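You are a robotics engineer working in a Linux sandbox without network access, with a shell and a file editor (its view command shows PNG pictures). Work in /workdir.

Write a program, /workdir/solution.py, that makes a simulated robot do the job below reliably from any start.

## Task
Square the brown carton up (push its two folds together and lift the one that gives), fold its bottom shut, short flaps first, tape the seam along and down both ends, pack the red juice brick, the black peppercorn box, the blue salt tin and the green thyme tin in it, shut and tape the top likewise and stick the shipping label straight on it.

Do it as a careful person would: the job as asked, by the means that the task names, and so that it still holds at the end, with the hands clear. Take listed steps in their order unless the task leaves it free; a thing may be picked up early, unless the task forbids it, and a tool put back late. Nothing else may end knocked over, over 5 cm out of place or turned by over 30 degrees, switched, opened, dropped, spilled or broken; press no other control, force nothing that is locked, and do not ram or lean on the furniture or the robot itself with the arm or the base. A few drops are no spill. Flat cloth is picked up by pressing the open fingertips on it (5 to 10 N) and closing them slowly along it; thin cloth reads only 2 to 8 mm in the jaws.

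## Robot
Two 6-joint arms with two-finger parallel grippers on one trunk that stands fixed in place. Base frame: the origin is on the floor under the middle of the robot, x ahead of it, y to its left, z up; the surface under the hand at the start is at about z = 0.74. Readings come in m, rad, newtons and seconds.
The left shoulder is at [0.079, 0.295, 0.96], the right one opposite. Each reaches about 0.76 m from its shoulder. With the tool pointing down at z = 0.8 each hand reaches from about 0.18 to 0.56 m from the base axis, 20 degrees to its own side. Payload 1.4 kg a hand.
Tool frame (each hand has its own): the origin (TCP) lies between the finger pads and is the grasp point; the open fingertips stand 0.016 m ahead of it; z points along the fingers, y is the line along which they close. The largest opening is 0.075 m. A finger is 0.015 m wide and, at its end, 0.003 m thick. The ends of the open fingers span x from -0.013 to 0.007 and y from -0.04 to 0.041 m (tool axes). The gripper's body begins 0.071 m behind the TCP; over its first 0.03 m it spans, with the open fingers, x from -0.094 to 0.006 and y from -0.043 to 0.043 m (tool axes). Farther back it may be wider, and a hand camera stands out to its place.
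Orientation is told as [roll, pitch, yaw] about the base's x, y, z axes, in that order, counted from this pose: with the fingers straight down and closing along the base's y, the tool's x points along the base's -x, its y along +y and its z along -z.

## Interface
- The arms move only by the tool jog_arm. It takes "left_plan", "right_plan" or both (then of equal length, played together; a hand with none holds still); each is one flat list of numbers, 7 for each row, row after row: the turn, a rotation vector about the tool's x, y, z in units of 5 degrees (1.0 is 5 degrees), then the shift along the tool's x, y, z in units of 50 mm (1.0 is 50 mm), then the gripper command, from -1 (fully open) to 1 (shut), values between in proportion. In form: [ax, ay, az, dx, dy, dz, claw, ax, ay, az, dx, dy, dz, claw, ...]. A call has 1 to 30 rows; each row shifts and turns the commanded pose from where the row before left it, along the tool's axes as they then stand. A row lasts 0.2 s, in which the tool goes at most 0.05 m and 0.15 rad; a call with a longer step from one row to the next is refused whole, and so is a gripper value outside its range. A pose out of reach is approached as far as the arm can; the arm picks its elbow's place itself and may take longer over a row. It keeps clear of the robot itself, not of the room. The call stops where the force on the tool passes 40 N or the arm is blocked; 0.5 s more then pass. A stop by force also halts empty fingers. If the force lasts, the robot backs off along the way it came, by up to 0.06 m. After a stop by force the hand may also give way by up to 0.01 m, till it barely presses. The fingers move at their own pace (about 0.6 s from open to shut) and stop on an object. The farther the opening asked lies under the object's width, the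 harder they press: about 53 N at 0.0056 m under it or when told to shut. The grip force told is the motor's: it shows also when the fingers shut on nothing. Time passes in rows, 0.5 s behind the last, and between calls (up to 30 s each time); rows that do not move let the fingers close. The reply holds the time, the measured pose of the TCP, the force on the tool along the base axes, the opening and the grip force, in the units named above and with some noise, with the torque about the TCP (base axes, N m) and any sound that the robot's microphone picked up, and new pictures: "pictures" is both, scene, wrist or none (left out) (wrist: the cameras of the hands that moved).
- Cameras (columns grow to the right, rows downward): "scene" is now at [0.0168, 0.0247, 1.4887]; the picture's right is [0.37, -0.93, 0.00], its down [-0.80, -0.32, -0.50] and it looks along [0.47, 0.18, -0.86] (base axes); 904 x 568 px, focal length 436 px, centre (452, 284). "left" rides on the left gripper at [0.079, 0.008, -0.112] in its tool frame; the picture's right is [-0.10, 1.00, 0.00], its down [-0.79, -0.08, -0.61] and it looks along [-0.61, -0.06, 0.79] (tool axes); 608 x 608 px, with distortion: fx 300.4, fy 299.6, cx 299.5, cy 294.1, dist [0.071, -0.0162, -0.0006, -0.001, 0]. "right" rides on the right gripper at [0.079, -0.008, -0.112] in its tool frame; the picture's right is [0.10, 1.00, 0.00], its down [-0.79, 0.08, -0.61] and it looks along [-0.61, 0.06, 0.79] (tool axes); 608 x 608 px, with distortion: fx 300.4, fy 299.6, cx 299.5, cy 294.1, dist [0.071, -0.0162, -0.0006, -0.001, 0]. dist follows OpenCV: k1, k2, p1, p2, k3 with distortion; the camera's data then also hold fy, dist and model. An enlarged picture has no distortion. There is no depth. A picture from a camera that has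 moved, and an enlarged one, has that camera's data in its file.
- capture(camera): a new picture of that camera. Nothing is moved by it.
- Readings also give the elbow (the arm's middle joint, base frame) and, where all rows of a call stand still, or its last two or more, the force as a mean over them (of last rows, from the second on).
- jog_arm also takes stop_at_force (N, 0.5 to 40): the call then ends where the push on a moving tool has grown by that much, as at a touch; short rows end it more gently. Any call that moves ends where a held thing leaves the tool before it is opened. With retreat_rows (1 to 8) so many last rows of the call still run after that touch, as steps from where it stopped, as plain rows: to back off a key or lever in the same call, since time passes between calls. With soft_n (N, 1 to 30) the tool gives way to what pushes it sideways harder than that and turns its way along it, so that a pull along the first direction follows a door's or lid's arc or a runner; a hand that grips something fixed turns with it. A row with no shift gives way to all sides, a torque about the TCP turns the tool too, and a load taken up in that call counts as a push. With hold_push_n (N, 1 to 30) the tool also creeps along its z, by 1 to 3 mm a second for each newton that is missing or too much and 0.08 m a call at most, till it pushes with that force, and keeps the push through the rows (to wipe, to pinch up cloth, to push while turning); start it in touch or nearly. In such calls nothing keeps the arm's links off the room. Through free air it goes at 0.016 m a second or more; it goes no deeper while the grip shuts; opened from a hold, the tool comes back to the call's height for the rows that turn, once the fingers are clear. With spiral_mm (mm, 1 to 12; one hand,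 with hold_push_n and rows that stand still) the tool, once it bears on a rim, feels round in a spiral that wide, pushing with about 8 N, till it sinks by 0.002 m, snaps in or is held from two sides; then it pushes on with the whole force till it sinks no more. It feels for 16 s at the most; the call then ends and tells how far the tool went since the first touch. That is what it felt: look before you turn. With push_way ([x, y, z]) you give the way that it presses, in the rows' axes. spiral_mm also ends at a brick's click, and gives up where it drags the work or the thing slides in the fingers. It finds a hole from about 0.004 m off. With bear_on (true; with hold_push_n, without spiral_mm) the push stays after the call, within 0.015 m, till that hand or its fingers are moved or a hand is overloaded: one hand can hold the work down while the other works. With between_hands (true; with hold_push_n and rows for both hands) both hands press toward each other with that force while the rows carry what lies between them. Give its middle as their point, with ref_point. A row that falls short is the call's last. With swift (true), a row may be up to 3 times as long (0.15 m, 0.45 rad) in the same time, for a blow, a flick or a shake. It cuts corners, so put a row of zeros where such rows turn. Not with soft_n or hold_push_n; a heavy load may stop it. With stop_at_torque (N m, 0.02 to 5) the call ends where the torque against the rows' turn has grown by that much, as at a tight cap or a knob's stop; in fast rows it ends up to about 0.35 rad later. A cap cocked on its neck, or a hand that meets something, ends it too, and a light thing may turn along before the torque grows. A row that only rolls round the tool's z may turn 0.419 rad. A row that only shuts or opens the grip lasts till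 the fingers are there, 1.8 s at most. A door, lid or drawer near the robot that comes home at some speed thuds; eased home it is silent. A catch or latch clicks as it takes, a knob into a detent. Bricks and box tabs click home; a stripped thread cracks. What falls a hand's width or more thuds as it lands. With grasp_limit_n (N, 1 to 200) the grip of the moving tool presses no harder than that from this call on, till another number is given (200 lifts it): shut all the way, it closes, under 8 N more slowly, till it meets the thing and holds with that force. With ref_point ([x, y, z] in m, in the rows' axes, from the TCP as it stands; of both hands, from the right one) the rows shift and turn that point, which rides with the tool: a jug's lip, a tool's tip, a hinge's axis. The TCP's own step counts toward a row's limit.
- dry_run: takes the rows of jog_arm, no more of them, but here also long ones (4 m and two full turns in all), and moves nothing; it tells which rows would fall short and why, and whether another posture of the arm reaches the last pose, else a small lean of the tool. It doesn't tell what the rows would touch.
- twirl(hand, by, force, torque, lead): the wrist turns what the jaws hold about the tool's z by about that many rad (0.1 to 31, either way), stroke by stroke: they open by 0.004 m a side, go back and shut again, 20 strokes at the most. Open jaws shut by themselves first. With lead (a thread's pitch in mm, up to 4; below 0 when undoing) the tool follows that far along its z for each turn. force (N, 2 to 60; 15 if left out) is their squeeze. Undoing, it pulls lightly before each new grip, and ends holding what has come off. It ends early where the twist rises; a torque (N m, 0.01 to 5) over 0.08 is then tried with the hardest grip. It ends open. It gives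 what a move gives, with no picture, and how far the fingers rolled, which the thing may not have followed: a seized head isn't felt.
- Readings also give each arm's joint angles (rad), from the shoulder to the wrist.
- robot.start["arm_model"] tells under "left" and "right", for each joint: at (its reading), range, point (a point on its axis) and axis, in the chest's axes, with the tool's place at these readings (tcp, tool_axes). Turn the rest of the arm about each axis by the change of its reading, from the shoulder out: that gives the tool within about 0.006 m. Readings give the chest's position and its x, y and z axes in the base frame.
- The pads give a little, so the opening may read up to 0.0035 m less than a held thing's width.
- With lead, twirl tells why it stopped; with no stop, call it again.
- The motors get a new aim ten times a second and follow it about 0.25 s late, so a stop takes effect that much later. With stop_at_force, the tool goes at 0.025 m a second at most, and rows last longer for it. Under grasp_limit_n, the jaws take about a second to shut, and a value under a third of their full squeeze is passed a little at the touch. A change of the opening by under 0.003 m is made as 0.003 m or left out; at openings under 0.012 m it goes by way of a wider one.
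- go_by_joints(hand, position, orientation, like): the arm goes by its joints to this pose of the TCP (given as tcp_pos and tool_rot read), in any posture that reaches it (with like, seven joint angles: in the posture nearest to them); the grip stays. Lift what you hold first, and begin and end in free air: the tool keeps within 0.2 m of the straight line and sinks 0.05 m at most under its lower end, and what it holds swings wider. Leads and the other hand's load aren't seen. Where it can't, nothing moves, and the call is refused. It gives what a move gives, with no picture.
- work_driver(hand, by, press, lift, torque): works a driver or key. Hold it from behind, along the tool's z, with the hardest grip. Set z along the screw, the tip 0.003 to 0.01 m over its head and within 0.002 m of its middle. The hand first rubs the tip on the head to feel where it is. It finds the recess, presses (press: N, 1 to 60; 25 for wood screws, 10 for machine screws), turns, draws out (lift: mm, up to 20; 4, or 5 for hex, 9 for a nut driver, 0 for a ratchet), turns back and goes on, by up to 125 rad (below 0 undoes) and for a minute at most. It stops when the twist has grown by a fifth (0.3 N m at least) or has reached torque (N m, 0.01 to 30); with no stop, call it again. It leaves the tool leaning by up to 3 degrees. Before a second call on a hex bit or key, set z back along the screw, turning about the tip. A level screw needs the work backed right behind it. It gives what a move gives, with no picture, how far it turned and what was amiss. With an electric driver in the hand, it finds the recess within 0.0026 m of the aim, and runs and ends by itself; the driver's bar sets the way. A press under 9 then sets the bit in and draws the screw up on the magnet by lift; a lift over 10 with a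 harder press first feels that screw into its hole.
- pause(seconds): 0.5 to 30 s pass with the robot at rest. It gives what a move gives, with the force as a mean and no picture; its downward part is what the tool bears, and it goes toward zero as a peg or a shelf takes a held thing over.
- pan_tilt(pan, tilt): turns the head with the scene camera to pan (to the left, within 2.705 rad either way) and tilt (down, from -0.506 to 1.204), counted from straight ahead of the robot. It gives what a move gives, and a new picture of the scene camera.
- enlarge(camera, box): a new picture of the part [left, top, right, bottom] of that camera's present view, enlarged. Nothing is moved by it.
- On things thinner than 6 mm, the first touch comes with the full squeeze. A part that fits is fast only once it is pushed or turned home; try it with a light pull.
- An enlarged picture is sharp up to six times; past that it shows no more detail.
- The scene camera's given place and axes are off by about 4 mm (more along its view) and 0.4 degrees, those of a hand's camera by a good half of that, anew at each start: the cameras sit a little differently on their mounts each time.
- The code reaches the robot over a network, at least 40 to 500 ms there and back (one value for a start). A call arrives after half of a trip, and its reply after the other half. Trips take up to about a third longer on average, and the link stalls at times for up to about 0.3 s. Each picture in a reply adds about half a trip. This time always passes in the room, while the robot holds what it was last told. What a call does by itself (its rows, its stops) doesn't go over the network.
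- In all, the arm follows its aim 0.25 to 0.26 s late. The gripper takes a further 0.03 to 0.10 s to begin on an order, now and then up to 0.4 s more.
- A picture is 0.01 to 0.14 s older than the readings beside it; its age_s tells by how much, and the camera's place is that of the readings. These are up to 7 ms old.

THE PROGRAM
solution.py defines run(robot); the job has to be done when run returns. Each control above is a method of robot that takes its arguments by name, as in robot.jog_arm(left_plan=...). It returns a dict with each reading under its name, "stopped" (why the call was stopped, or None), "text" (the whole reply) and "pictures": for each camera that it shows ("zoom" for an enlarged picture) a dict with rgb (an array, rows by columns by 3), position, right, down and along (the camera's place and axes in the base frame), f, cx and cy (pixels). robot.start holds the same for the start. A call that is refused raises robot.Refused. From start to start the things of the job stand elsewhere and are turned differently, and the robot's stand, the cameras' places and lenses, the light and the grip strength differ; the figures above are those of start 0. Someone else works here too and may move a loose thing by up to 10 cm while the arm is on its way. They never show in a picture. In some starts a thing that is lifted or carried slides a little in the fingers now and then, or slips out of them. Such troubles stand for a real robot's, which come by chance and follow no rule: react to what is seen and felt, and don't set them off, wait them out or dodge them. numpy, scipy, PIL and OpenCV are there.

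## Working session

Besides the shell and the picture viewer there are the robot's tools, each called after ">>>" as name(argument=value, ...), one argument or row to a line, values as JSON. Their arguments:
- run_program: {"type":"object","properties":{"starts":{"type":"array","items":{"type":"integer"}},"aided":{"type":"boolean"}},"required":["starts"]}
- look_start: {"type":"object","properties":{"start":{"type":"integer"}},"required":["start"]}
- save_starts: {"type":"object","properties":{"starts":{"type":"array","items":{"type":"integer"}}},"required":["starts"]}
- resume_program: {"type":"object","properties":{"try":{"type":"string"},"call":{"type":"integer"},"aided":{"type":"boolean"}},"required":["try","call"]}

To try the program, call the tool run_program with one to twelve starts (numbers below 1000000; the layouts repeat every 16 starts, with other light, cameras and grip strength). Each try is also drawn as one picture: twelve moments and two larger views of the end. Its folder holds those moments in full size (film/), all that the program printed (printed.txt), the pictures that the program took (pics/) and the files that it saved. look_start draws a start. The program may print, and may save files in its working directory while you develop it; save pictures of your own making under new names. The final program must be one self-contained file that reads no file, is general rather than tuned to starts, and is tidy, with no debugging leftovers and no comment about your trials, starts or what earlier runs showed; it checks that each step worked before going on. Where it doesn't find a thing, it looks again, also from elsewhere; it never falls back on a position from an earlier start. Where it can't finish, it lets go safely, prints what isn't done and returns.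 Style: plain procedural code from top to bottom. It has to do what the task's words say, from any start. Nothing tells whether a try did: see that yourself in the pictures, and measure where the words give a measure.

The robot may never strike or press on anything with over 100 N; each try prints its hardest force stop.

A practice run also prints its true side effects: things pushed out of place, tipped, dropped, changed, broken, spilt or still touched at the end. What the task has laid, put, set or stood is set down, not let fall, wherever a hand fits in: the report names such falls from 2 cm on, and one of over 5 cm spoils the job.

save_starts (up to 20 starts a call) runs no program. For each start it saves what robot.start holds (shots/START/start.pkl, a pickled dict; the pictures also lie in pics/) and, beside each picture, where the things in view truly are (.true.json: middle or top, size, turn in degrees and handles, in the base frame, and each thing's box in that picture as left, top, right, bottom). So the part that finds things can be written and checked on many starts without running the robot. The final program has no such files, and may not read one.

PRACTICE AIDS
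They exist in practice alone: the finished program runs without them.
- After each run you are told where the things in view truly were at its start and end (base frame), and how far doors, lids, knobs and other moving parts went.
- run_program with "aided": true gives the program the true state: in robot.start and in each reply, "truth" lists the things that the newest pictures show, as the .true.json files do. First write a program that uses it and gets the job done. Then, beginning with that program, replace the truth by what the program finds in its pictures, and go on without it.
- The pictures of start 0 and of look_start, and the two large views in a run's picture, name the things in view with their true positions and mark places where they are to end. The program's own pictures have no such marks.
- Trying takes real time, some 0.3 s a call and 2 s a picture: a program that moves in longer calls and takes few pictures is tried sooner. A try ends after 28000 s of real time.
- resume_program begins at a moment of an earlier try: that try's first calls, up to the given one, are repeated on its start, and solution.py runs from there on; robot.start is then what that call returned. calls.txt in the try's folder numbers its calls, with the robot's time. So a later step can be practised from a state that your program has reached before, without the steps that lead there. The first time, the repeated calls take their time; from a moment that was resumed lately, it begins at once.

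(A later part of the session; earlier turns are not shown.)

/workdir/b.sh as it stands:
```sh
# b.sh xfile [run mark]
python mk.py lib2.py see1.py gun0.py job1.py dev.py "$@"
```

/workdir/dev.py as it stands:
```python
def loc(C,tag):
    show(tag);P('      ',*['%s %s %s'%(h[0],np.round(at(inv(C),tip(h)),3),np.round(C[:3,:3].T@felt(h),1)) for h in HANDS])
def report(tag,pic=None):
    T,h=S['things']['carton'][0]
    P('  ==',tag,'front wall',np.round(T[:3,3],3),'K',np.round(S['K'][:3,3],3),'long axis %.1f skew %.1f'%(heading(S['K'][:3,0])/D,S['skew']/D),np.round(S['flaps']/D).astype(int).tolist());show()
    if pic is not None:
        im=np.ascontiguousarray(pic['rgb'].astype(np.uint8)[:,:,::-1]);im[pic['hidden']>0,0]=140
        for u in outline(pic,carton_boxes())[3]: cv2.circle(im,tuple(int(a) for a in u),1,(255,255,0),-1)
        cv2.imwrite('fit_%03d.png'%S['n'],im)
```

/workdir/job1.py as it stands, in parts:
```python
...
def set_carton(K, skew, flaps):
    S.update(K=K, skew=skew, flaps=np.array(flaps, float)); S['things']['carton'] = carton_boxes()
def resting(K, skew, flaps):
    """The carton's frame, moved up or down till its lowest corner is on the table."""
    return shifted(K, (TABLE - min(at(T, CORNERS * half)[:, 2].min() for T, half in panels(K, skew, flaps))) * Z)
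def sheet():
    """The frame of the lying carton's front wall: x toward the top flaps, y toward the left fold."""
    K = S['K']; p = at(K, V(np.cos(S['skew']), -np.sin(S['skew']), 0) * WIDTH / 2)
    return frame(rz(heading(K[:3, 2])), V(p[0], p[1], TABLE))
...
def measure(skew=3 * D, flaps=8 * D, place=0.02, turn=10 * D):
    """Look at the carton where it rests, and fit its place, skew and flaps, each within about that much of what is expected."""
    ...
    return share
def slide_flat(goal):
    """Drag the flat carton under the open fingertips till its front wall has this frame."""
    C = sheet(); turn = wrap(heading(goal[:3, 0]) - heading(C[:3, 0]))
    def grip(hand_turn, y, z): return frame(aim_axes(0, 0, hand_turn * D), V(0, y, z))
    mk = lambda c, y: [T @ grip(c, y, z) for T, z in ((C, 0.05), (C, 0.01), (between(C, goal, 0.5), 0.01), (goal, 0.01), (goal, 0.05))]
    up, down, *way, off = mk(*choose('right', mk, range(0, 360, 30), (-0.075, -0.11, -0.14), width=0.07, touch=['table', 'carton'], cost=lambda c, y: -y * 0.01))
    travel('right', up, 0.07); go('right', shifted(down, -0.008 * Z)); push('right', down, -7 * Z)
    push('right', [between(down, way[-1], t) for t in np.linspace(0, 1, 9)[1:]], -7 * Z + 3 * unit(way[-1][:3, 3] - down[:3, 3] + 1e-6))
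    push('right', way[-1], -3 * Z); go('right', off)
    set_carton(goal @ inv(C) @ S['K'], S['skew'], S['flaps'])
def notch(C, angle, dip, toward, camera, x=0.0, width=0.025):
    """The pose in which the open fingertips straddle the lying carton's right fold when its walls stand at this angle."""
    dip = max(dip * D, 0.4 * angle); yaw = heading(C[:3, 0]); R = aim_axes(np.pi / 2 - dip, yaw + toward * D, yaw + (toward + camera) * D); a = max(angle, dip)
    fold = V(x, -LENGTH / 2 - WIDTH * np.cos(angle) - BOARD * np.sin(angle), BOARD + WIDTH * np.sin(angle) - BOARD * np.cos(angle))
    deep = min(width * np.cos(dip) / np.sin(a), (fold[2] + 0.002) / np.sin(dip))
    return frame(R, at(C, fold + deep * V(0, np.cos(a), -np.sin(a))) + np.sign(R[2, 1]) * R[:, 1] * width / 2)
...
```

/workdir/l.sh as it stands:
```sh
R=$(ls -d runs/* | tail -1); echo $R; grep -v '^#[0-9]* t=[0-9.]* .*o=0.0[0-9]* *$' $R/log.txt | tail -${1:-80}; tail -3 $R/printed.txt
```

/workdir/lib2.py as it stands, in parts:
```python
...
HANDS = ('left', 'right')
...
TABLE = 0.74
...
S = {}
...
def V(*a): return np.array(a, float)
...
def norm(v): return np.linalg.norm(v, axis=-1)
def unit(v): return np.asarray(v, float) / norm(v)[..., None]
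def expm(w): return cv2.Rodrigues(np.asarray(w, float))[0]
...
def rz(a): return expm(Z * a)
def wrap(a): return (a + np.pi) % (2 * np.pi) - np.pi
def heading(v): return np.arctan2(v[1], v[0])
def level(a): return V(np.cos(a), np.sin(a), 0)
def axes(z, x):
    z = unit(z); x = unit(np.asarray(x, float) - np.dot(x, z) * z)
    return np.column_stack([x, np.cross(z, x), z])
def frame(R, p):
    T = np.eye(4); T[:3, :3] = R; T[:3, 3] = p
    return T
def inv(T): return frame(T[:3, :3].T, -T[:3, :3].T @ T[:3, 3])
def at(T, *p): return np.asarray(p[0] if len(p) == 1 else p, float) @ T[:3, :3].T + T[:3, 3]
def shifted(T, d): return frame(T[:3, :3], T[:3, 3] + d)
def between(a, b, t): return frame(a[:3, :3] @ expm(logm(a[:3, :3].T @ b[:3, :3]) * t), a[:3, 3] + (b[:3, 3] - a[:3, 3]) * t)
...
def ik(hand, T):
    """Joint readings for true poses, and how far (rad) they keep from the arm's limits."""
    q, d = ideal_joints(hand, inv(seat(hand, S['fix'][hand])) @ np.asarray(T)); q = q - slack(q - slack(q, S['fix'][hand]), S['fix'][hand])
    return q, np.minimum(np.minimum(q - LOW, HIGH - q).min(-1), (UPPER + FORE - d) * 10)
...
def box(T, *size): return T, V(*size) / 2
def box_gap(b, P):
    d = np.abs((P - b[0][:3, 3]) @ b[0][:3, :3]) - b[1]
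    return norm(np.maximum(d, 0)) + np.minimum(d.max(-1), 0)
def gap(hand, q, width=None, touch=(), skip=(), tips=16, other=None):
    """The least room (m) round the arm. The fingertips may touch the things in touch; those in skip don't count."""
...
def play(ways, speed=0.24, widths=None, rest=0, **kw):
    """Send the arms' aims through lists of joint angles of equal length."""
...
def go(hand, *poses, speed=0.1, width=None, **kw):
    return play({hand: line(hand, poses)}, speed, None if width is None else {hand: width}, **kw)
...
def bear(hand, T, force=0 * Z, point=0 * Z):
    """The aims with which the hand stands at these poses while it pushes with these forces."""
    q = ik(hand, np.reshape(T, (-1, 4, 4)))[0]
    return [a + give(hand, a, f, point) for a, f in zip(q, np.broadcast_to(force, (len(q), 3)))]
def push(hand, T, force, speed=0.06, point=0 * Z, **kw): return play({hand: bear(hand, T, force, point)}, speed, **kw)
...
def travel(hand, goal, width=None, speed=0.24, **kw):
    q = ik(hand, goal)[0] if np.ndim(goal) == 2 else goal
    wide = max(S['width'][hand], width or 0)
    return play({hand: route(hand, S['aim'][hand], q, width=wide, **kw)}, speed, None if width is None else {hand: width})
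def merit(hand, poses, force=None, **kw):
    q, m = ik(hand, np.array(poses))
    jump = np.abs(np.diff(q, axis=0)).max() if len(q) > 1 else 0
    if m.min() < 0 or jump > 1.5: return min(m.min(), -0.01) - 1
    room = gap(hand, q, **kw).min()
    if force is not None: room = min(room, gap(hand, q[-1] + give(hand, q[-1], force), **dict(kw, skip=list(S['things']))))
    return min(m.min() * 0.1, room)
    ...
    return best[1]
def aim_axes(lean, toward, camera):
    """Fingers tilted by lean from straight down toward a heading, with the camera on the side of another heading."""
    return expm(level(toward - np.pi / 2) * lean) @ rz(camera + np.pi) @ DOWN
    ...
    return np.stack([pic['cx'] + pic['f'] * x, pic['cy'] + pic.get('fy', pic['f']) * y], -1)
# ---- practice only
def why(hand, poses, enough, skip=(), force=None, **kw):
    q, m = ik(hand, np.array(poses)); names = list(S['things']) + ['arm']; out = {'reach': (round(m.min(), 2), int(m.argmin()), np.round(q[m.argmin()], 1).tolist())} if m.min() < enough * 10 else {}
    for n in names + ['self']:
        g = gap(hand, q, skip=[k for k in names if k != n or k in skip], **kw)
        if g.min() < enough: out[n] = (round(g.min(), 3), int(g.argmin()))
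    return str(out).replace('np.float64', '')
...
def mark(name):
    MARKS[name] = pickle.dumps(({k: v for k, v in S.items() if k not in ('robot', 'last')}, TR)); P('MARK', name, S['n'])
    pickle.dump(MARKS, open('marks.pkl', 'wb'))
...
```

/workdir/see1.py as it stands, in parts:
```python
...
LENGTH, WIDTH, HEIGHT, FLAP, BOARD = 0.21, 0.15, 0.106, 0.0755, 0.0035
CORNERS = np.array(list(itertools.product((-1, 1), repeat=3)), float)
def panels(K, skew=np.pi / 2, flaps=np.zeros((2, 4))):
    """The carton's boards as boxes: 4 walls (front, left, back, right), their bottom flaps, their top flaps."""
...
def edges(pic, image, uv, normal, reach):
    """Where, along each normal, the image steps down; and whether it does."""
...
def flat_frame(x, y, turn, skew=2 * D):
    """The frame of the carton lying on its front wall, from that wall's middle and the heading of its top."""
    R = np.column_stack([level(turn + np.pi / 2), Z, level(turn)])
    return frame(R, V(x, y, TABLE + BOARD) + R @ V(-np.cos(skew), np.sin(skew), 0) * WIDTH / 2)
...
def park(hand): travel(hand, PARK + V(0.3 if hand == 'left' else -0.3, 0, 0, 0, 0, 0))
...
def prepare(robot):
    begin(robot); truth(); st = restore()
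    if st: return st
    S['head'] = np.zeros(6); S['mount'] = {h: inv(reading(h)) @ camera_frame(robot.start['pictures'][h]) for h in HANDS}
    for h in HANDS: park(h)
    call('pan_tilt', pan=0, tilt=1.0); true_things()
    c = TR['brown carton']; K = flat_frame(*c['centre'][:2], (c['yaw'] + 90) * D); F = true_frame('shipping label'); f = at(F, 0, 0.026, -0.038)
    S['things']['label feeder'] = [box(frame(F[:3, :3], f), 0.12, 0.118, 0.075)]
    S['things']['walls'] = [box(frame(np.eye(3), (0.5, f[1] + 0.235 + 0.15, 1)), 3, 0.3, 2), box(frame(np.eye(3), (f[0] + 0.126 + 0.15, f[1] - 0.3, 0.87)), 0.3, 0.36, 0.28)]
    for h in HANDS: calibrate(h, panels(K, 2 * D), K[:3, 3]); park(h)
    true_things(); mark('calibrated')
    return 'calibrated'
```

```bash
cd /workdir && sh l.sh 90 | cut -c1-230
```

```text
runs/033_start6
  == measured 0.78 front wall [0.506 0.099 0.742] K [0.506 0.024 0.746] long axis 89.8 skew 2.2 [[0, 0, 0, 0], [0, 0, 0, 0]]
   T  ([0.505, 0.1, 0.742], -90.0, 0) 
  chose left (44, 0) 0.0238 {}
  chose right (30, 90, 120) 0.0276 {}
   T table ([0.505, 0.1, 0.745], -90.0, 2) 
       l [-0.145 -0.13  -0.   ] [ 2.1 -0.2 -0.9] r [-0.007 -0.166  0.01 ] [ -0.4   0.3 -11.5]
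   T edge ([0.505, 0.1, 0.745], -90.0, 2) 
       l [-0.125 -0.131  0.   ] [ 4.8 -0.5 -0.3] r [-0.01  -0.165  0.009] [ -3.1   0.3 -13.3]
   T flap ([0.505, 0.1, 0.745], -90.0, 2) bbf:-8
       l [-0.124 -0.131  0.013] [2.5 0.6 2.9] r [-0.01  -0.165  0.009] [ -3.1   0.2 -13.3]
   T flap ([0.508, 0.101, 0.745], -91.0, 2) bbf:-18
       l [-0.121 -0.128  0.025] [2.2 1.2 6. ] r [-0.011 -0.164  0.009] [ -3.1  -0.1 -13.2]
   T flap ([0.509, 0.101, 0.745], -91.0, 2) bbf:-30
       l [-0.114 -0.128  0.04 ] [2.9 1.5 6.3] r [-0.011 -0.164  0.009] [ -3.1  -0.2 -13.1]
   T flap ([0.509, 0.101, 0.745], -91.0, 2) bbf:-48
       l [-0.101 -0.129  0.059] [2.2 1.5 5.1] r [-0.011 -0.164  0.009] [ -3.2  -0.3 -13.1]
   T flap ([0.509, 0.101, 0.745], -92.0, 2) bbf:-58
       l [-0.09  -0.128  0.067] [1.  1.7 4.5] r [-0.011 -0.164  0.009] [ -3.1  -0.4 -13.1]
   T pinned ([0.521, 0.102, 0.742], -96.0, 0) bbf:-46
       l [-0.074 -0.065 -0.   ] [  0.1  -0.1 -15.7] r [-0.012 -0.169  0.048] [ 0.1 -1.2  2.8]
   T wedged ([0.528, 0.099, 0.742], -96.0, 1) bbf:-77 lw:11
       l [-0.06  -0.066  0.021] [  4.7   0.4 -18.2] r [-0.011 -0.169  0.048] [ 0.  -1.2  2.7]
  chose right (60, 80, 90) 0.0073 {'red tape gun': ((0.007), 1)}
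   T under ([0.529, 0.1, 0.742], -96.0, 0) bbf:-77 lw:11
       l [-0.06  -0.066  0.02 ] [  4.9   0.3 -18. ] r [-0.014 -0.238  0.029] [ 0.1  2.2 -3.3]
   T lift ([0.53, 0.101, 0.742], -96.0, 1) bbf:-74 lw:11
       l [-0.059 -0.065  0.021] [  4.6   0.1 -17.9] r [-0.012 -0.233  0.034] [-1.7  2.6  7.2]
   T lift ([0.531, 0.104, 0.742], -95.0, 0) bbf:-54 lw:27
       l [-0.058 -0.063  0.021] [  4.1  -0.1 -17.3] r [-0.008 -0.218  0.072] [-1.5  4.2  3.8]
   T lift ([0.531, 0.104, 0.742], -95.0, 0) bbf:-42 lw:40
       l [-0.057 -0.063  0.021] [  4.   -0.1 -17.3] r [-0.008 -0.2    0.099] [-1.5  3.8  2.8]
   T lift ([0.531, 0.104, 0.742], -95.0, 1) bbf:-42 lw:51
       l [-0.057 -0.063  0.021] [  4.   -0.1 -17.2] r [-0.008 -0.179  0.119] [-1.6  2.8  2.6]
  == measured 0.85 front wall [0.53  0.114 0.742] K [0.527 0.042 0.764] long axis 87.7 skew 16.1 [[0, -1, -41, -1], [2, -1, -1, -1]]
   T  ([0.529, 0.115, 0.742], -92.0, 0) 
MARK opened 106
  chose left (48, -60, -90) 0.0021 {'label': ((0.002), 1)}
  chose right (54, 80, 90) 0.0173 {}
#109 t=170.5 l p=[0.5376 0.234  0.7632] F=[ 4.5 -6.7 -9.6] o=0.0000 stopped in row 2 (left hand): the force on the tool passed its limit at 40 N (the readings are from after the stop); the commanded pose is now the measured one
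!! stopped in row 2 (left hand): the force on the tool passed its limit at 40 N (the readings are from after the stop); the commanded pose is now the measured one
   ft [0.3, 0.5, 0.5] [-0.4, 0.9, -0.2]
  File "solution.py", line 184, in play
    raise Failed(r['stopped'] or 'out of reach')
<run_path>.Failed: stopped in row 2 (left hand): the force on the tool passed its limit at 40 N (the readings are from after the stop); the commanded pose is now the measured one
```

```bash
cd /workdir
python - <<'E'
s=open('lib2.py').read()
i=s.index("def merit(");j=s.index("def aim_axes")
s=s[:i]+'''def ways(make, *ranges):
    """The lists of poses that make gives for all settings, and a small price for those that come later in their ranges."""
    index = list(itertools.product(*[range(len(r)) for r in ranges]))
    WHICH.append([[r[i] for r, i in zip(ranges, k)] for k in index])  # dev
    return np.array([make(*[r[i] for r, i in zip(ranges, k)]) for k in index]), np.sum(index, 1) * 3e-4, WHICH[-1]
def pick(hand, T, options, enough=0.02, **kw):
    """The best of these ways, laid into the frame T, and its room and reach as a share of enough."""
    poses = T @ options[0]; q, m = ik(hand, poses)
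    score = np.minimum(m.min(1) * 0.1, (1.5 - np.abs(np.diff(q, axis=1)).max((1, 2), initial=0)) * 0.1); ok = score > 0
    if ok.any(): score[ok] = np.minimum(score[ok], gap(hand, q[ok], **kw).min(1))
    score = np.minimum(score, enough) - ~ok; k = (score - options[1]).argmax()
    if not S.get('quiet'): P('  chose', hand, options[2][k], round(score[k], 4), why(hand, poses[k], enough, **kw))  # dev
    return poses[k], score[k] / enough
def tool(lean, toward, camera, *p):
    """A pose with the fingers tilted from straight down toward a heading, and the camera so far round from that heading, in degrees."""
    return frame(aim_axes(lean * D, toward * D, (toward + camera) * D), p[0] if len(p) == 1 else p)
def place(x, y, turn): return frame(rz(turn), V(x, y, TABLE))
GRID = np.array(list(itertools.product(np.linspace(-1, 1, 7), np.linspace(-1, 1, 5), [0])))
def clearance(boxes, skip=()):
    """The least room between these boards and the other things."""
    P = np.vstack([at(T, GRID * half) for T, half in boxes])
    return min(box_gap(b, P).min() for name, others in S['things'].items() if name not in ('table', 'carton', *skip) for b in others)
def inside(P):
    """How far these points keep from the table's edges."""
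    return (S['top'][1][:2] - np.abs(at(inv(S['top'][0]), P)[..., :2])).min()
def search(rate, choices, prices):
    """The choice with the best rating less its price; a rating is 1 at most."""
    best = -np.inf, None; S['quiet'] = True
    for k in np.argsort(prices):
        if 1 - prices[k] <= best[0]: break
        worst = 1
        for r in rate(choices[k]):
            worst = min(worst, r)
            if worst - prices[k] <= best[0]: break
        else: best = worst - prices[k], choices[k], worst
    S['quiet'] = False; P('  search', np.round(best[2], 2), 'price %.2f' % (best[2] - best[0]))
    return best[1:]
'''+s[j:]
s=s.replace("# ---- practice only\n","# ---- practice only\nWHICH = []\n")
open('lib2.py','w').write(s)
s=open('see1.py').read()
s=s.replace("    if st: return st\n","    S['top'] = box(place(0.68, 0.06, 0), 0.7, 0.95, 0)\n    if st: return st\n")
open('see1.py','w').write(s)
E
cp job1.py job1_old.py
python - <<'E'
s=open('/workdir/job1.py').read()
i=s.index("def slide_flat")
head=s[:i]
body='''def notch(angle, dip, toward, camera, x=0.0, width=0.025):
    """The pose in which the open fingertips straddle the lying carton's right fold when its walls stand at this angle."""
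    dip = max(dip * D, 0.4 * angle); T = tool(90 - dip / D, toward, camera, 0 * Z); a = max(angle, dip)
    fold = V(x, -LENGTH / 2 - WIDTH * np.cos(angle) - BOARD * np.sin(angle), BOARD + WIDTH * np.sin(angle) - BOARD * np.cos(angle))
    deep = min(width * np.cos(dip) / np.sin(a), (fold[2] + 0.002) / np.sin(dip))
    return shifted(T, fold + deep * V(0, np.cos(a), -np.sin(a)) + np.sign(T[2, 1]) * T[:3, 1] * width / 2)
def lying(C, skew): return flat_frame(*C[:2, 3], heading(C[:3, 0]), skew)
def bend_walls(angle):
    """Push the two folds together till the walls stand at this angle."""
    C = sheet(); A = C[:3, :3]; skew = S['skew']; turn = 104 * D; angles = np.linspace(min(skew, 90 * D), turn, int(max(turn - skew, 0) / (15 * D)) + 2); rest = 0.7 * (angle - 15 * D)
    lean = lambda a: max(8, a / D - 60); y = LENGTH / 2
    stops = ways(lambda t, c: [tool(lean(skew), t, c, 0, y + 0.015 + (z - 0.003) * np.tan(lean(skew) * D), z) for z in (0.06, 0.003)] + [tool(lean(a), t, c, 0, y + 0.003, 0.003) for a in angles]
                 + [tool(lean(turn), t, c, 0, y + 0.1, 0.12)], (-90, -75, -105, -60), (90, -90))
    folds = ways(lambda *way: [shifted(notch(skew, *way), V(0, -0.045, 0.04))] + [notch(a, *way) for a in [*angles, *np.linspace(turn + 6 * D, angle, 4), angle - 16 * D, angle - 32 * D, rest]],
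                 (42, 48, 54, 60), (90, 80, 100, 70, 110), (90, -90))
    def plan(shift):
        G = shifted(C, A @ shift); slid = [between(C, G, s) for s in (np.cos(angles[0]) - np.cos(angles)) / (np.cos(angles[0]) - np.cos(turn))]
        yield G, min([clearance(panels(lying(T, a), a)) for T, a in [*zip(slid[2::2], angles[2::2]), (G, angle)]] + [inside(at(G, CORNERS * V(0.06, 0.105, 0)))]) / 0.015
        yield pick('left', np.array([C, C] + slid + [G]), stops, 0.015, width=0, touch=['table'], skip=['carton', 'arm'])
        yield pick('right', np.array([C] + slid + [G] * 7), folds, 0.015, width=0.025, touch=['table'], skip=['carton', 'arm'])
    shifts = [V(x, y, 0) for x in (0, -0.03, -0.06, 0.03) for y in np.arange(-0.13, 0.02, 0.026)]
    shift, rating = search(lambda s: (r for _, r in plan(s)), shifts, norm(np.array(shifts)))
    G, (up, down, *stop, away), (near, *arc) = [p for p, _ in plan(shift)]; P('shift', shift)
    travel('left', up, 0); go('left', shifted(down, -0.006 * Z), speed=0.05); push('left', stop[0], -2 * Z, speed=0.03)
    travel('right', near, 0.025); go('right', shifted(arc[0], -0.03 * A[:, 1]), arc[0], speed=0.06)
    loc(C, 'set')  # dev
    for k, (L, R, a) in enumerate(zip(stop, arc, angles)):
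        across = L[:3, 3] - R[:3, 3]; F = (min(11, 27 * norm(across) / np.sin(a)) if k else 4) * unit(across)
        play({'left': bear('left', L, -F * V(1, 1, 0) - 3 * Z), 'right': bear('right', R, F)}, 0.08)
        loc(G, round(a / D))  # dev
    arc = arc[len(stop):]
    play({'left': bear('left', stop[-1], -2 * A[:, 1] - 2 * Z), 'right': bear('right', arc[0], A @ V(0, 3, -12))}, 0.08)
    loc(G, 'down')  # dev
    go('left', shifted(stop[-1], A @ V(0, 0.02, 0.02)), away)
    loc(G, 'left off')  # dev
    for T, f in zip(arc[1:], (11, 10, 9, 6, 3, 0)):
        push('right', T, A @ V(0, 0.22, -1) * f)
        loc(G, np.round(at(inv(G), T[:3, 3]), 3))  # dev
    go('right', shifted(arc[-1], A @ V(0, -0.06, 0.05)))
    set_carton(lying(G, rest), rest, S['flaps'])
def clasp(side, tilt, way, camera):
    """A pose in the carton's frame with the fingertips on the middle of a short wall; they slant by tilt toward a heading in that wall."""
    z = V(-side * np.cos(tilt * D), *np.sin(tilt * D) * level(way * D)[:2])
    return frame(axes(z, camera * side * X), side * X * (LENGTH / 2 + BOARD + 0.003))
def roll_over(turn, force=6):
    """Take the carton between the hands by its short walls, turn it by a quarter about its long axis, and set it down."""
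    K = S['K']; shape = S['skew'], S['flaps']; axis = K[:3, 0] * np.sign(K[1, 0]); n = 6
    grips = {s: ways(lambda tilt, way, c: [shifted(clasp(s, tilt, way, c), s * X * d) for d in [0.04] + [0] * (n + 3) + [0.04]], (35, 42, 28), range(0, 360, 10), (1, -1)) for s in (1, -1)}
    def plan(goal):
        R = rz(goal[2]) @ expm(axis * turn) @ K[:3, :3]; G = resting(frame(R, V(*goal[:2], 1)), *shape)
        path = [K] + [shifted(resting(between(K, G, t), *shape), 0.025 * Z) for t in np.linspace(0, 1, n + 1)] + [G]
        yield path, min([clearance(panels(T, *shape)) for T in path[1::2] + [G]] + [inside(at(G, CORNERS * V(0.1, 0.07, 0.05)))]) / 0.02
        for hand, s in zip(HANDS, np.sign(K[1, 0]) * V(1, -1)): yield pick(hand, np.array([K] + path + [G]), (grips[s][0], grips[s][1] * 0.2, grips[s][2]), width=0.06, skip=['carton', 'arm'])
    goals = [V(x, y, a * D) for x in np.arange(0.3, 0.52, 0.03) for y in np.arange(-0.09, 0.1, 0.03) for a in {0, -round(wrap(heading(axis) - np.pi / 2) / D)}]
    goal, rating = search(lambda g: (r for _, r in plan(g)), goals, np.array([norm(g[:2] - (0.4, 0)) + 0.002 * abs(wrap(heading(axis) + g[2] - np.pi / 2)) / D for g in goals]))
    path, L, R = [p for p, _ in plan(goal)]; P('goal', goal)
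    def move(steps, force, speed):
        inward = [unit(R[k][:3, 3] - L[k][:3, 3]) * force for k in steps]
        play({'left': bear('left', L[steps], inward), 'right': bear('right', R[steps], -np.array(inward))}, speed)
        loc(np.eye(4), steps)  # dev
    travel('left', L[0], 0.06); travel('right', R[0], 0.06); move([0], 0, 0.1); move([1], 1, 0.05); move([1], force, 0.05)
    for k in range(2, n + 3): move([k], force, 0.08)
    move([n + 3], force, 0.04); move([n + 3], 1, 0.05); move([n + 4], 0, 0.06)
    set_carton(path[-1], *shape)
'''
open('/workdir/job1.py','w').write(head+body)
E
cd /workdir; cat > x8.py <<'E'
def run(robot):
    st=prepare(robot)
    if st=='opened':
        bend_walls(143*D);park('left');park('right');measure(8*D)
        mark('squared');st='squared'
    if st=='squared':
        roll_over(90*D);park('left');park('right');measure();mark('standing')
E
sh b.sh x8.py 033 opened && time python mock.py 6 | tail -3; grep -E "chose|UNREACH|search|shift|goal" log.txt
```

```text
runs/033_start6 call 106
  search -0.7 price 0.05
  chose left [-60, -90] -0.0104 {'label feeder': ((0.002), 1), 'label': ((-0.01), 1)}
  chose right [60, 70, 90] 0.015 {}
shift [ 0.    -0.052  0.   ]
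  search 0.92 price 0.06
  chose left [35, 100, -1] 0.0183 {'green thyme tin': ((0.018), 0)}
  chose right [42, 120, 1] 0.02 {}
goal [0.42   0.06   0.0349]
real	0m3.531s
user	0m3.668s
sys	0m0.052s
```

```bash
cd /workdir && python - <<'E'
s=open('job1.py').read()
s=s.replace("stops = ways(lambda t, c: [tool(lean(skew), t, c, 0, y","stops = ways(lambda t, x, c=-90: [tool(lean(skew), t, c, x, y").replace("[tool(lean(a), t, c, 0, y + 0.003, 0.003)","[tool(lean(a), t, c, x, y + 0.003, 0.003)").replace("[tool(lean(turn), t, c, 0, y + 0.1, 0.12)], (-90, -75, -105, -60), (90, -90))","[tool(lean(turn), t, c, x, y + 0.1, 0.12)], (-90, -75, -105, -60, -120), (0, -0.015, -0.03))")
open('job1.py','w').write(s)
E
sh b.sh x8.py 033 opened && python mock.py 6 | tail -3; grep -E "chose|UNREACH|search|shift|goal" log.txt
```

```text
runs/033_start6 call 106
  search 0.44 price 0.10
  chose left [-60, -0.03] 0.0066 {'label': ((0.007), 1)}
  chose right [54, 80, 90] 0.015 {}
shift [ 0.    -0.104  0.   ]
  search 0.97 price 0.06
  chose left [35, 100, -1] 0.02 {}
  chose right [42, 120, 1] 0.02 {}
goal [0.42   0.06   0.0349]
```

>>> resume_program(
  try="runs/033_start6",
  call=106,
  aided=true,
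)

```text
start 6: the program crashed; ended at 185 s after 12 calls; force stops 1, the hardest at 40 N; side effects: kit carton right is still touched; kit carton back is still touched; kit carton left is still touched; picture: runs/034_start6/film.png
truly, at the start (base frame, m): brown carton middle [0.505, 0.1, 0.742], turned -90.0 degrees; red juice brick middle [0.398, 0.269, 0.758], turned 2.0 degrees; brown carton inside top [0.458, 0.1, 0.818], turned -90.0 degrees; black peppercorn box middle [0.41, 0.37, 0.755], turned 0.0 degrees; blue salt tin middle [0.594, 0.443, 0.76], turned -133.0 degrees; green thyme tin middle [0.488, 0.39, 0.759], turned -179.0 degrees; shipping label middle [0.65, 0.3, 0.815], turned -90.0 degrees; brown carton back bottom flap middle [0.414, -0.05, 0.751], turned to 0.0 degrees (shut 90.0, open 0.0); brown carton front bottom flap middle [0.414, 0.1, 0.742], turned to 0.0 degrees (shut 90.0, open 0.0); brown carton left bottom flap middle [0.418, 0.13, 0.748], turned to 0.0 degrees (shut 90.0, open 0.0); brown carton right bottom flap middle [0.418, -0.08, 0.744], turned to -0.0 degrees (shut 90.0, open 0.0); brown carton back wall middle [0.505, -0.05, 0.751], turned to 178.0 degrees (shut 90.0, open 0.0); brown carton left wall middle [0.505, 0.13, 0.748], turned to 2.0 degrees (shut 90.0, open 0.0); brown carton back top flap middle [0.596, -0.05, 0.751], turned to 0.0 degrees (shut 90.0, open 0.0); brown carton left top flap middle [0.592, 0.13, 0.748], turned to 0.0 degrees (shut 90.0, open 0.0); brown carton front top flap middle [0.596, 0.1, 0.742], turned to 0.0 degrees (shut 90.0, open 0.0)
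truly, at the end (base frame, m): brown carton middle [0.529, 0.048, 0.742], turned -94.0 degrees; red juice brick middle [0.398, 0.269, 0.758], turned 2.0 degrees; brown carton inside top [0.483, 0.051, 0.819], turned -94.0 degrees; black peppercorn box middle [0.41, 0.37, 0.755], turned 0.0 degrees; blue salt tin middle [0.594, 0.443, 0.76], turned -133.0 degrees; green thyme tin middle [0.488, 0.39, 0.759], turned -179.0 degrees; shipping label middle [0.65, 0.3, 0.815], turned -90.0 degrees; brown carton left wall middle [0.537, 0.156, 0.819], turned to 91.5 degrees (shut 90.0, open 0.0); brown carton left bottom flap middle [0.449, 0.162, 0.82], turned to 0.0 degrees (shut 90.0, open 0.0); brown carton right wall middle [0.523, -0.057, 0.819], turned to 91.5 degrees (shut 90.0, open 0.0); brown carton back wall middle [0.531, 0.052, 0.896], turned to 88.5 degrees (shut 90.0, open 0.0); brown carton right bottom flap middle [0.436, -0.052, 0.82], turned to -0.7 degrees (shut 90.0, open 0.0); brown carton right top flap middle [0.61, -0.063, 0.818], turned to 0.2 degrees (shut 90.0, open 0.0); brown carton front bottom flap middle [0.438, 0.053, 0.743], turned to 0.1 degrees (shut 90.0, open 0.0); brown carton left top flap middle [0.624, 0.151, 0.818], turned to 0.0 degrees (shut 90.0, open 0.0); brown carton back bottom flap middle [0.449, 0.057, 0.922], turned to -41.3 degrees (shut 90.0, open 0.0)
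truly, parts that move: brown carton back bottom flap turns from 90 (shut) to 0 (open) degrees: 0 at the start, -77.3 to 0.4 on the way, -41.3 at the end; brown carton front bottom flap turns from 90 (shut) to 0 (open) degrees: 0 at the start, -1.7 to 0.6 on the way, 0.1 at the end; brown carton left bottom flap turns from 90 (shut) to 0 (open) degrees: 0 at the start, 0 to 0 on the way, 0 at the end; brown carton right bottom flap turns from 90 (shut) to 0 (open) degrees: -0 at the start, -0.8 to -0 on the way, -0.7 at the end; brown carton back wall turns from 90 (shut) to 0 (open) degrees: 178 at the start, 88.5 to 178 on the way, 88.5 at the end; brown carton left wall turns from 90 (shut) to 0 (open) degrees: 2 at the start, 2 to 91.5 on the way, 91.5 at the end; brown carton back top flap turns from 90 (shut) to 0 (open) degrees: 0 at the start, 0 to 0 on the way, 0 at the end; brown carton left top flap turns from 90 (shut) to 0 (open) degrees: 0 at the start, 0 to 0 on the way, 0 at the end
Traceback (most recent call last):
  File "solution.py", line 593, in run
    bend_walls(143*D);park('left');park('right');measure(8*D)
    ~~~~~~~~~~^^^^^^^
  File "solution.py", line 545, in bend_walls
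    play({'left': bear('left', L, -F * V(1, 1, 0) - 3 * Z), 'right': bear('right', R, F)}, 0.08)
    ~~~~^^^^^^^^^^^^^^^^^^^^^^^^^^^^^^^^^^^^^^^^^^^^^^^^^^^^^^^^^^^^^^^^^^^^^^^^^^^^^^^^^^^^^^^^
  File "solution.py", line 184, in play
    raise Failed(r['stopped'] or 'out of reach')
<run_path>.Failed: stopped in row 3 (left hand): the force on the tool passed its limit at 40 N (the readings are from after the stop); the commanded pose is now the measured one
```

```bash
cd /workdir && sh l.sh 90 | cut -c1-230
```

```text
runs/034_start6
  search 0.44 price 0.10
  chose left [-60, -0.03] 0.0066 {'label': ((0.007), 1)}
  chose right [54, 80, 90] 0.015 {}
shift [ 0.    -0.104  0.   ]
   T set ([0.53, 0.119, 0.742], -92.0, 0) bbf:-41 lw:15
       l [-0.03   0.112  0.002] [-0.  -0.7 -1.8] r [ 0.001 -0.231  0.04 ] [ 0.4  1.7 -1.6]
   T 16 ([0.53, 0.119, 0.742], -92.0, 0) bbf:-41 lw:15
       l [-0.03   0.215  0.001] [ 0.2 -4.3 -2.4] r [ 0.001 -0.124  0.04 ] [-0.1  5.  -1.6]
   T 31 ([0.531, 0.113, 0.742], -91.0, 0) bbf:-41 lw:26
       l [-0.03   0.207  0.001] [  0.9 -10.9  -2.6] r [ 0.003 -0.116  0.068] [-1.8  8.8 -1.2]
   T 45 ([0.53, 0.1, 0.742], -91.0, 0) bbf:-41 lw:43
       l [-0.031  0.195  0.001] [  0.9 -10.8  -2.6] r [ 0.003 -0.105  0.103] [-1.5  8.9 -3.3]
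   T 60 ([0.529, 0.081, 0.742], -91.0, 0) bbf:-41 lw:58
       l [-0.032  0.177  0.   ] [ 0.8 -9.  -2.3] r [ 0.002 -0.094  0.127] [-1.2  6.6 -3.9]
   T 75 ([0.529, 0.069, 0.742], -92.0, 0) bbf:-41 lw:68
       l [-0.03   0.166 -0.   ] [ 1.3 -9.3 -3.3] r [ 0.001 -0.085  0.138] [-1.3  4.6 -3.2]
   T 89 ([0.529, 0.055, 0.742], -92.0, 0) bbf:-41 lw:82
       l [-0.028  0.153 -0.   ] [  2.2 -11.2  -5. ] r [-0.001 -0.07   0.147] [-1.3  3.1 -3.4]
#118 t=185.0 l p=[0.5079 0.1595 0.7396] F=[  7.7 -20.5 -10.3] o=0.0000 | r p=[ 0.5219 -0.0488  0.8934] F=[-0.3  4.  -6.1] o=0.0159 stopped in row 3 (left hand): the force on the tool passed its limit at 40 N (the readings are from
!! stopped in row 3 (left hand): the force on the tool passed its limit at 40 N (the readings are from after the stop); the commanded pose is now the measured one
   ft [-1.6, 0.6, -0.1] [12.3, 1.0, 2.2]
  File "solution.py", line 184, in play
    raise Failed(r['stopped'] or 'out of reach')
<run_path>.Failed: stopped in row 3 (left hand): the force on the tool passed its limit at 40 N (the readings are from after the stop); the commanded pose is now the measured one
```

```bash
cd /workdir && python - <<'E'
s=open('job1.py').read()
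s=s.replace("turn = 104 * D","turn = 100 * D")
s=s.replace("    lean = lambda a: max(8, a / D - 60); y = LENGTH / 2\n","    lean = lambda a: max(3, a / D - 62); y = LENGTH / 2; up = lambda a: np.interp(a / D, (20, 60), (0, 0.014))\n")
s=s.replace("[tool(lean(a), t, c, x, y + 0.003, 0.003) for a in angles]","[tool(lean(a), t, c, x, y + 0.005 - up(a) * np.cos(a), 0.003 + up(a) * np.sin(a)) for a in angles]")
s=s.replace("G, (up, down, *stop, away)","G, (above, down, *stop, away)").replace("travel('left', up, 0); go('left', shifted(down, -0.006 * Z), speed=0.05); push('left', stop[0], -2 * Z, speed=0.03)","travel('left', above, 0); go('left', shifted(down, -0.004 * Z), speed=0.05); go('left', stop[0], speed=0.03)")
s=s.replace("bear('left', L, -F * V(1, 1, 0) - 3 * Z)","bear('left', L, -F * V(1, 1, 0) - Z * (a < 35 * D))").replace("bear('left', stop[-1], -2 * A[:, 1] - 2 * Z)","bear('left', stop[-1], -2 * A[:, 1])").replace("min(11, 27 * norm","min(11, 24 * norm")
s=s.replace("zip(arc[1:], (11, 10, 9, 6, 3, 0))","zip(arc[1:], (9, 8, 7, 4, 2, 0))").replace("A @ V(0, 3, -12)","A @ V(0, 2.5, -11)")
open('job1.py','w').write(s)
E
sh b.sh x8.py 033 opened && python mock.py 6 | tail -3; grep -E "chose|UNREACH|search|shift|goal" log.txt
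```

```text
runs/033_start6 call 106
  search 0.62 price 0.14
  chose left [-105, -0.03] 0.0093 {'reach': ((0.09), 9, [-0.0, 0.9, 1.0, 1.4, -0.6, 0.3])}
  chose right [48, 90, 90] 0.015 {}
shift [-0.06 -0.13  0.  ]
  search 0.59 price 0.02
  chose left [28, 110, 1] 0.0119 {'reach': ((0.12), 10, [-0.0, 0.8, 1.3, 1.4, -1.1, 1.6])}
  chose right [35, 120, 1] 0.0123 {'reach': ((0.16), 10, [0.0, 0.8, 1.4, 1.4, 1.1, -1.5]), 'red tape gun': ((0.012), 0)}
goal [0.42 0.   0.  ]
```

>>> resume_program(
  try="runs/033_start6",
  call=106,
  aided=true,
)

```text
start 6: the program ran to its end; ended at 244 s after 45 calls; force stops 0; side effects: none; picture: runs/035_start6/film.png
truly, at the start (base frame, m): brown carton middle [0.505, 0.1, 0.742], turned -90.0 degrees; red juice brick middle [0.398, 0.269, 0.758], turned 2.0 degrees; brown carton inside top [0.458, 0.1, 0.818], turned -90.0 degrees; black peppercorn box middle [0.41, 0.37, 0.755], turned 0.0 degrees; blue salt tin middle [0.594, 0.443, 0.76], turned -133.0 degrees; green thyme tin middle [0.488, 0.39, 0.759], turned -179.0 degrees; shipping label middle [0.65, 0.3, 0.815], turned -90.0 degrees; brown carton back bottom flap middle [0.414, -0.05, 0.751], turned to 0.0 degrees (shut 90.0, open 0.0); brown carton front bottom flap middle [0.414, 0.1, 0.742], turned to 0.0 degrees (shut 90.0, open 0.0); brown carton left bottom flap middle [0.418, 0.13, 0.748], turned to 0.0 degrees (shut 90.0, open 0.0); brown carton right bottom flap middle [0.418, -0.08, 0.744], turned to -0.0 degrees (shut 90.0, open 0.0); brown carton back wall middle [0.505, -0.05, 0.751], turned to 178.0 degrees (shut 90.0, open 0.0); brown carton left wall middle [0.505, 0.13, 0.748], turned to 2.0 degrees (shut 90.0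, open 0.0); brown carton back top flap middle [0.596, -0.05, 0.751], turned to 0.0 degrees (shut 90.0, open 0.0); brown carton left top flap middle [0.592, 0.13, 0.748], turned to 0.0 degrees (shut 90.0, open 0.0); brown carton front top flap middle [0.596, 0.1, 0.742], turned to 0.0 degrees (shut 90.0, open 0.0)
truly, at the end (base frame, m): brown carton middle [0.457, 0.038, 0.742], turned -86.0 degrees; red juice brick middle [0.398, 0.332, 0.758], turned 0.0 degrees; brown carton inside top [0.41, 0.034, 0.818], turned -86.0 degrees; black peppercorn box middle [0.41, 0.378, 0.755], turned 0.0 degrees; blue salt tin middle [0.594, 0.443, 0.76], turned -133.0 degrees; green thyme tin middle [0.488, 0.39, 0.759], turned -179.0 degrees; shipping label middle [0.65, 0.3, 0.815], turned -90.0 degrees; purple shallot pot middle [0.4, -0.47, 0.76], turned 90.0 degrees; blue thyme pot middle [0.475, -0.47, 0.76], turned 90.0 degrees; green chives pot middle [0.4, -0.545, 0.76], turned 90.0 degrees
truly, parts that move: brown carton back bottom flap turns from 90 (shut) to 0 (open) degrees: 0 at the start, -41.4 to 0 on the way, -40.8 at the end; brown carton front bottom flap turns from 90 (shut) to 0 (open) degrees: 0 at the start, 0 to 0.5 on the way, 0.2 at the end; brown carton left bottom flap turns from 90 (shut) to 0 (open) degrees: 0 at the start, -0.1 to 0 on the way, -0 at the end; brown carton right bottom flap turns from 90 (shut) to 0 (open) degrees: -0 at the start, -0.8 to 1 on the way, 1 at the end; brown carton back wall turns from 90 (shut) to 0 (open) degrees: 178 at the start, 164 to 178 on the way, 176.9 at the end; brown carton left wall turns from 90 (shut) to 0 (open) degrees: 2 at the start, 2 to 16 on the way, 3.1 at the end; brown carton back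 top flap turns from 90 (shut) to 0 (open) degrees: 0 at the start, -0.2 to 0 on the way, -0.2 at the end; brown carton left top flap turns from 90 (shut) to 0 (open) degrees: 0 at the start, -0.1 to 0 on the way, -0.1 at the end
```

```bash
cd /workdir && sh l.sh 90 | cut -c1-230
```

```text
runs/035_start6
  search 0.62 price 0.14
  chose left [-105, -0.03] 0.0093 {'reach': ((0.09), 9, [-0.0, 0.9, 1.0, 1.4, -0.6, 0.3])}
  chose right [48, 90, 90] 0.015 {}
shift [-0.06 -0.13  0.  ]
   T set ([0.529, 0.118, 0.742], -92.0, 0) bbf:-41 lw:16 rw:16
       l [-0.028  0.113  0.007] [-0.3 -0.4 -1.2] r [ 0.004 -0.227  0.042] [-0.6  1.2 -1.6]
   T 16 ([0.529, 0.121, 0.742], -93.0, 0) bbf:-41 lw:16 rw:16
       l [0.032 0.233 0.008] [ 0.1 -2.8 -2.2] r [ 0.061 -0.092  0.041] [-0.4  4.1 -1.4]
   T 30 ([0.524, 0.13, 0.759], -94.0, 10) bbf:-41
       l [0.032 0.203 0.014] [ 0.4 -7.2 -3.4] r [ 0.048 -0.076  0.061] [-1.2  4.8  1. ]
   T 44 ([0.52, 0.123, 0.767], -94.0, 14) bbf:-41
       l [0.029 0.184 0.021] [ 0.7 -6.8 -3.4] r [ 0.041 -0.076  0.083] [-0.9  4.2  1. ]
   T 58 ([0.511, 0.11, 0.775], -94.0, 19) bbf:-41
       l [0.021 0.17  0.026] [-0.  -5.5 -3.2] r [ 0.032 -0.08   0.107] [-0.6  3.2  0.6]
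   T 72 ([0.502, 0.1, 0.78], -94.0, 22) bbf:-41
       l [0.012 0.159 0.028] [-0.6 -6.8 -3.6] r [ 0.024 -0.083  0.121] [-0.3  3.2  0.4]
   T 86 ([0.492, 0.091, 0.783], -95.0, 23) bbf:-41
       l [0.002 0.147 0.031] [-1.1 -9.  -4.9] r [ 0.011 -0.087  0.129] [-0.1  4.7 -0.7]
   T 100 ([0.486, 0.086, 0.784], -96.0, 24) bbf:-41
       l [-0.004  0.139  0.033] [ -2.  -13.6  -7.1] r [ 0.001 -0.09   0.13 ] [ 0.   6.8 -2.5]
   T down ([0.486, 0.085, 0.782], -96.0, 23) bbf:-41
       l [-0.004  0.14   0.031] [ -2.7 -11.   -6.9] r [-0.001 -0.093  0.121] [  0.3   7.6 -11.4]
   T left off ([0.474, 0.114, 0.783], -94.0, 22) bbf:-41
       l [-0.035  0.205  0.109] [1.3 1.3 3.6] r [-0.005 -0.069  0.121] [-0.2  1.3 -6.4]
   T [ 0.    -0.037  0.129] ([0.47, 0.144, 0.779], -94.0, 21) bbf:-41
       l [-0.035  0.205  0.109] [1.1 1.3 3.6] r [-0.009 -0.041  0.111] [ 0.4 -0.  -5.5]
   T [ 0.    -0.013  0.112] ([0.47, 0.176, 0.778], -93.0, 20) bbf:-41
       l [-0.035  0.205  0.109] [1.1 1.2 3.5] r [-0.008 -0.011  0.108] [ 0.7 -1.4 -7.8]
   T [0.    0.005 0.09 ] ([0.471, 0.206, 0.777], -92.0, 20) bbf:-41
       l [-0.035  0.205  0.109] [1.1 1.2 3.4] r [-0.006  0.018  0.104] [  1.2  -2.  -10.7]
   T [ 0.    -0.02   0.118] ([0.47, 0.18, 0.778], -93.0, 20) bbf:-41
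       l [-0.034  0.205  0.11 ] [1.  1.2 3.4] r [-0.005 -0.009  0.109] [ 0.7 -4.5 -1.2]
#125 t=196.1 r p=[ 0.4612 -0.0587  0.8642] F=[ 0.2 -3.7  1.6] o=0.0248 stopped in row 4 (right hand): the held thing left the tool; the commanded pose is now the measured one
!! stopped in row 4 (right hand): the held thing left the tool; the commanded pose is now the measured one
   ft [-0.7, -0.6, -0.6] [-1.6, 0.1, 0.1]
   T [ 0.    -0.052  0.136] ([0.475, 0.137, 0.781], -94.0, 22) bbf:-41 lw:3 rw:3
       l [-0.035  0.205  0.109] [0.1 0.  0. ] r [-0.002 -0.048  0.125] [ 0.1 -2.9  1.2]
   T [ 0.    -0.1    0.145] ([0.473, 0.081, 0.783], -94.0, 23) bbf:-41 lw:6 rw:6
       l [-0.035  0.205  0.109] [ 0.1 -0.1 -0. ] r [-0.002 -0.099  0.136] [ 0.3 -1.9  2.6]
  == measured 0.32 front wall [0.458 0.034 0.742] K [0.459 0.022 0.818] long axis 92.3 skew 81.4 [[4, 6, -39, -1], [2, -1, -1, -1]]
   T  ([0.457, 0.038, 0.742], -86.0, 0) 
MARK squared 132
  search 0.8 price 0.04
  chose left [35, 120, 1] 0.0169 {'reach': ((0.17), 10, [-0.1, 0.8, 1.3, 1.4, -1.0, 1.3]), 'red juice brick': ((0.017), 0)}
  chose right [35, 110, -1] 0.0161 {'reach': ((0.16), 1, [0.1, 0.9, 2.3, -1.4, 1.0, 1.6]), 'table': ((0.019), 0)}
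goal [ 0.42 -0.03  0.  ]
   T [0] ([0.457, 0.038, 0.742], -86.0, 0) bbf:-41 lw:3 rw:3
       l [0.455 0.177 0.819] [ 0.5 -0.7 -0.3] r [ 0.466 -0.133  0.82 ] [1.2 2.5 1.2]
   T [1] ([0.457, 0.038, 0.742], -86.0, 0) bbf:-41 lw:3 rw:3
       l [0.451 0.131 0.819] [ 2.8 -2.  -1.4] r [ 0.461 -0.09   0.821] [1.9 2.9 0.8]
   T [1] ([0.457, 0.038, 0.742], -86.0, 0) bbf:-41 lw:3 rw:3
       l [0.443 0.114 0.825] [ 1.6 -2.5 -1.1] r [ 0.452 -0.079  0.821] [0.6 2.4 0.6]
   T [2] ([0.457, 0.038, 0.742], -86.0, 0) bbf:-41 lw:3 rw:3
       l [0.446 0.113 0.851] [-1.   0.1 -0.5] r [ 0.452 -0.078  0.842] [-0.1  0.9  0.5]
   T [3] ([0.457, 0.038, 0.742], -86.0, 0) bbf:-41 lw:3 rw:3
       l [0.437 0.105 0.877] [-0.5 -0.1 -0.5] r [ 0.446 -0.084  0.87 ] [-0.8 -1.   0.8]
   T [4] ([0.457, 0.038, 0.742], -86.0, 0) bbf:-41 lw:3 rw:3
       l [0.433 0.097 0.9  ] [-1.3  0.9  1. ] r [ 0.437 -0.092  0.891] [-1.  -2.1  1.2]
   T [5] ([0.457, 0.038, 0.742], -86.0, 0) bbf:-41 lw:3 rw:3
       l [0.43  0.089 0.922] [-0.1 -1.3 -0.8] r [ 0.433 -0.101  0.906] [-0.7 -2.1  1.6]
   T [6] ([0.457, 0.038, 0.742], -86.0, 0) bbf:-41 lw:3 rw:3
       l [0.427 0.082 0.927] [-0.4 -1.5 -0.5] r [ 0.429 -0.112  0.92 ] [-0.1  0.5  0.5]
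   T [7] ([0.457, 0.038, 0.742], -86.0, 0) bbf:-41 lw:3 rw:3
       l [0.421 0.073 0.922] [-0.5 -1.7 -0.6] r [ 0.425 -0.119  0.917] [-0.8 -0.7  0.4]
   T [8] ([0.457, 0.038, 0.742], -86.0, 0) bbf:-41 lw:3 rw:3
       l [0.416 0.065 0.905] [-0.8 -1.3 -0.1] r [ 0.421 -0.128  0.903] [-0.9 -0.6  0.3]
   T [9] ([0.457, 0.038, 0.742], -86.0, 0) bbf:-41 lw:3 rw:3
       l [0.418 0.064 0.884] [-0.4 -2.5 -1.1] r [ 0.423 -0.128  0.882] [-0.1  0.7 -0.7]
   T [9] ([0.457, 0.038, 0.742], -86.0, 0) bbf:-41 lw:3 rw:3
       l [0.417 0.075 0.876] [-0.5  0.1 -1. ] r [ 0.424 -0.138  0.875] [ 0.3  0.3 -0.6]
   T [10] ([0.457, 0.038, 0.742], -86.0, 0) bbf:-41 lw:3 rw:3
       l [0.414 0.118 0.873] [-0.1  0.6 -0.6] r [ 0.427 -0.18   0.872] [-0.4 -0.1  0. ]
  == measured 0.23 front wall [ 0.325 -0.001  0.869] K [0.402 0.001 0.869] long axis 94.8 skew 86.1 [[11, 8, -39, -29], [6, -1, -1, -1]]
   T  ([0.457, 0.038, 0.742], -86.0, 0) 
MARK standing 151
```

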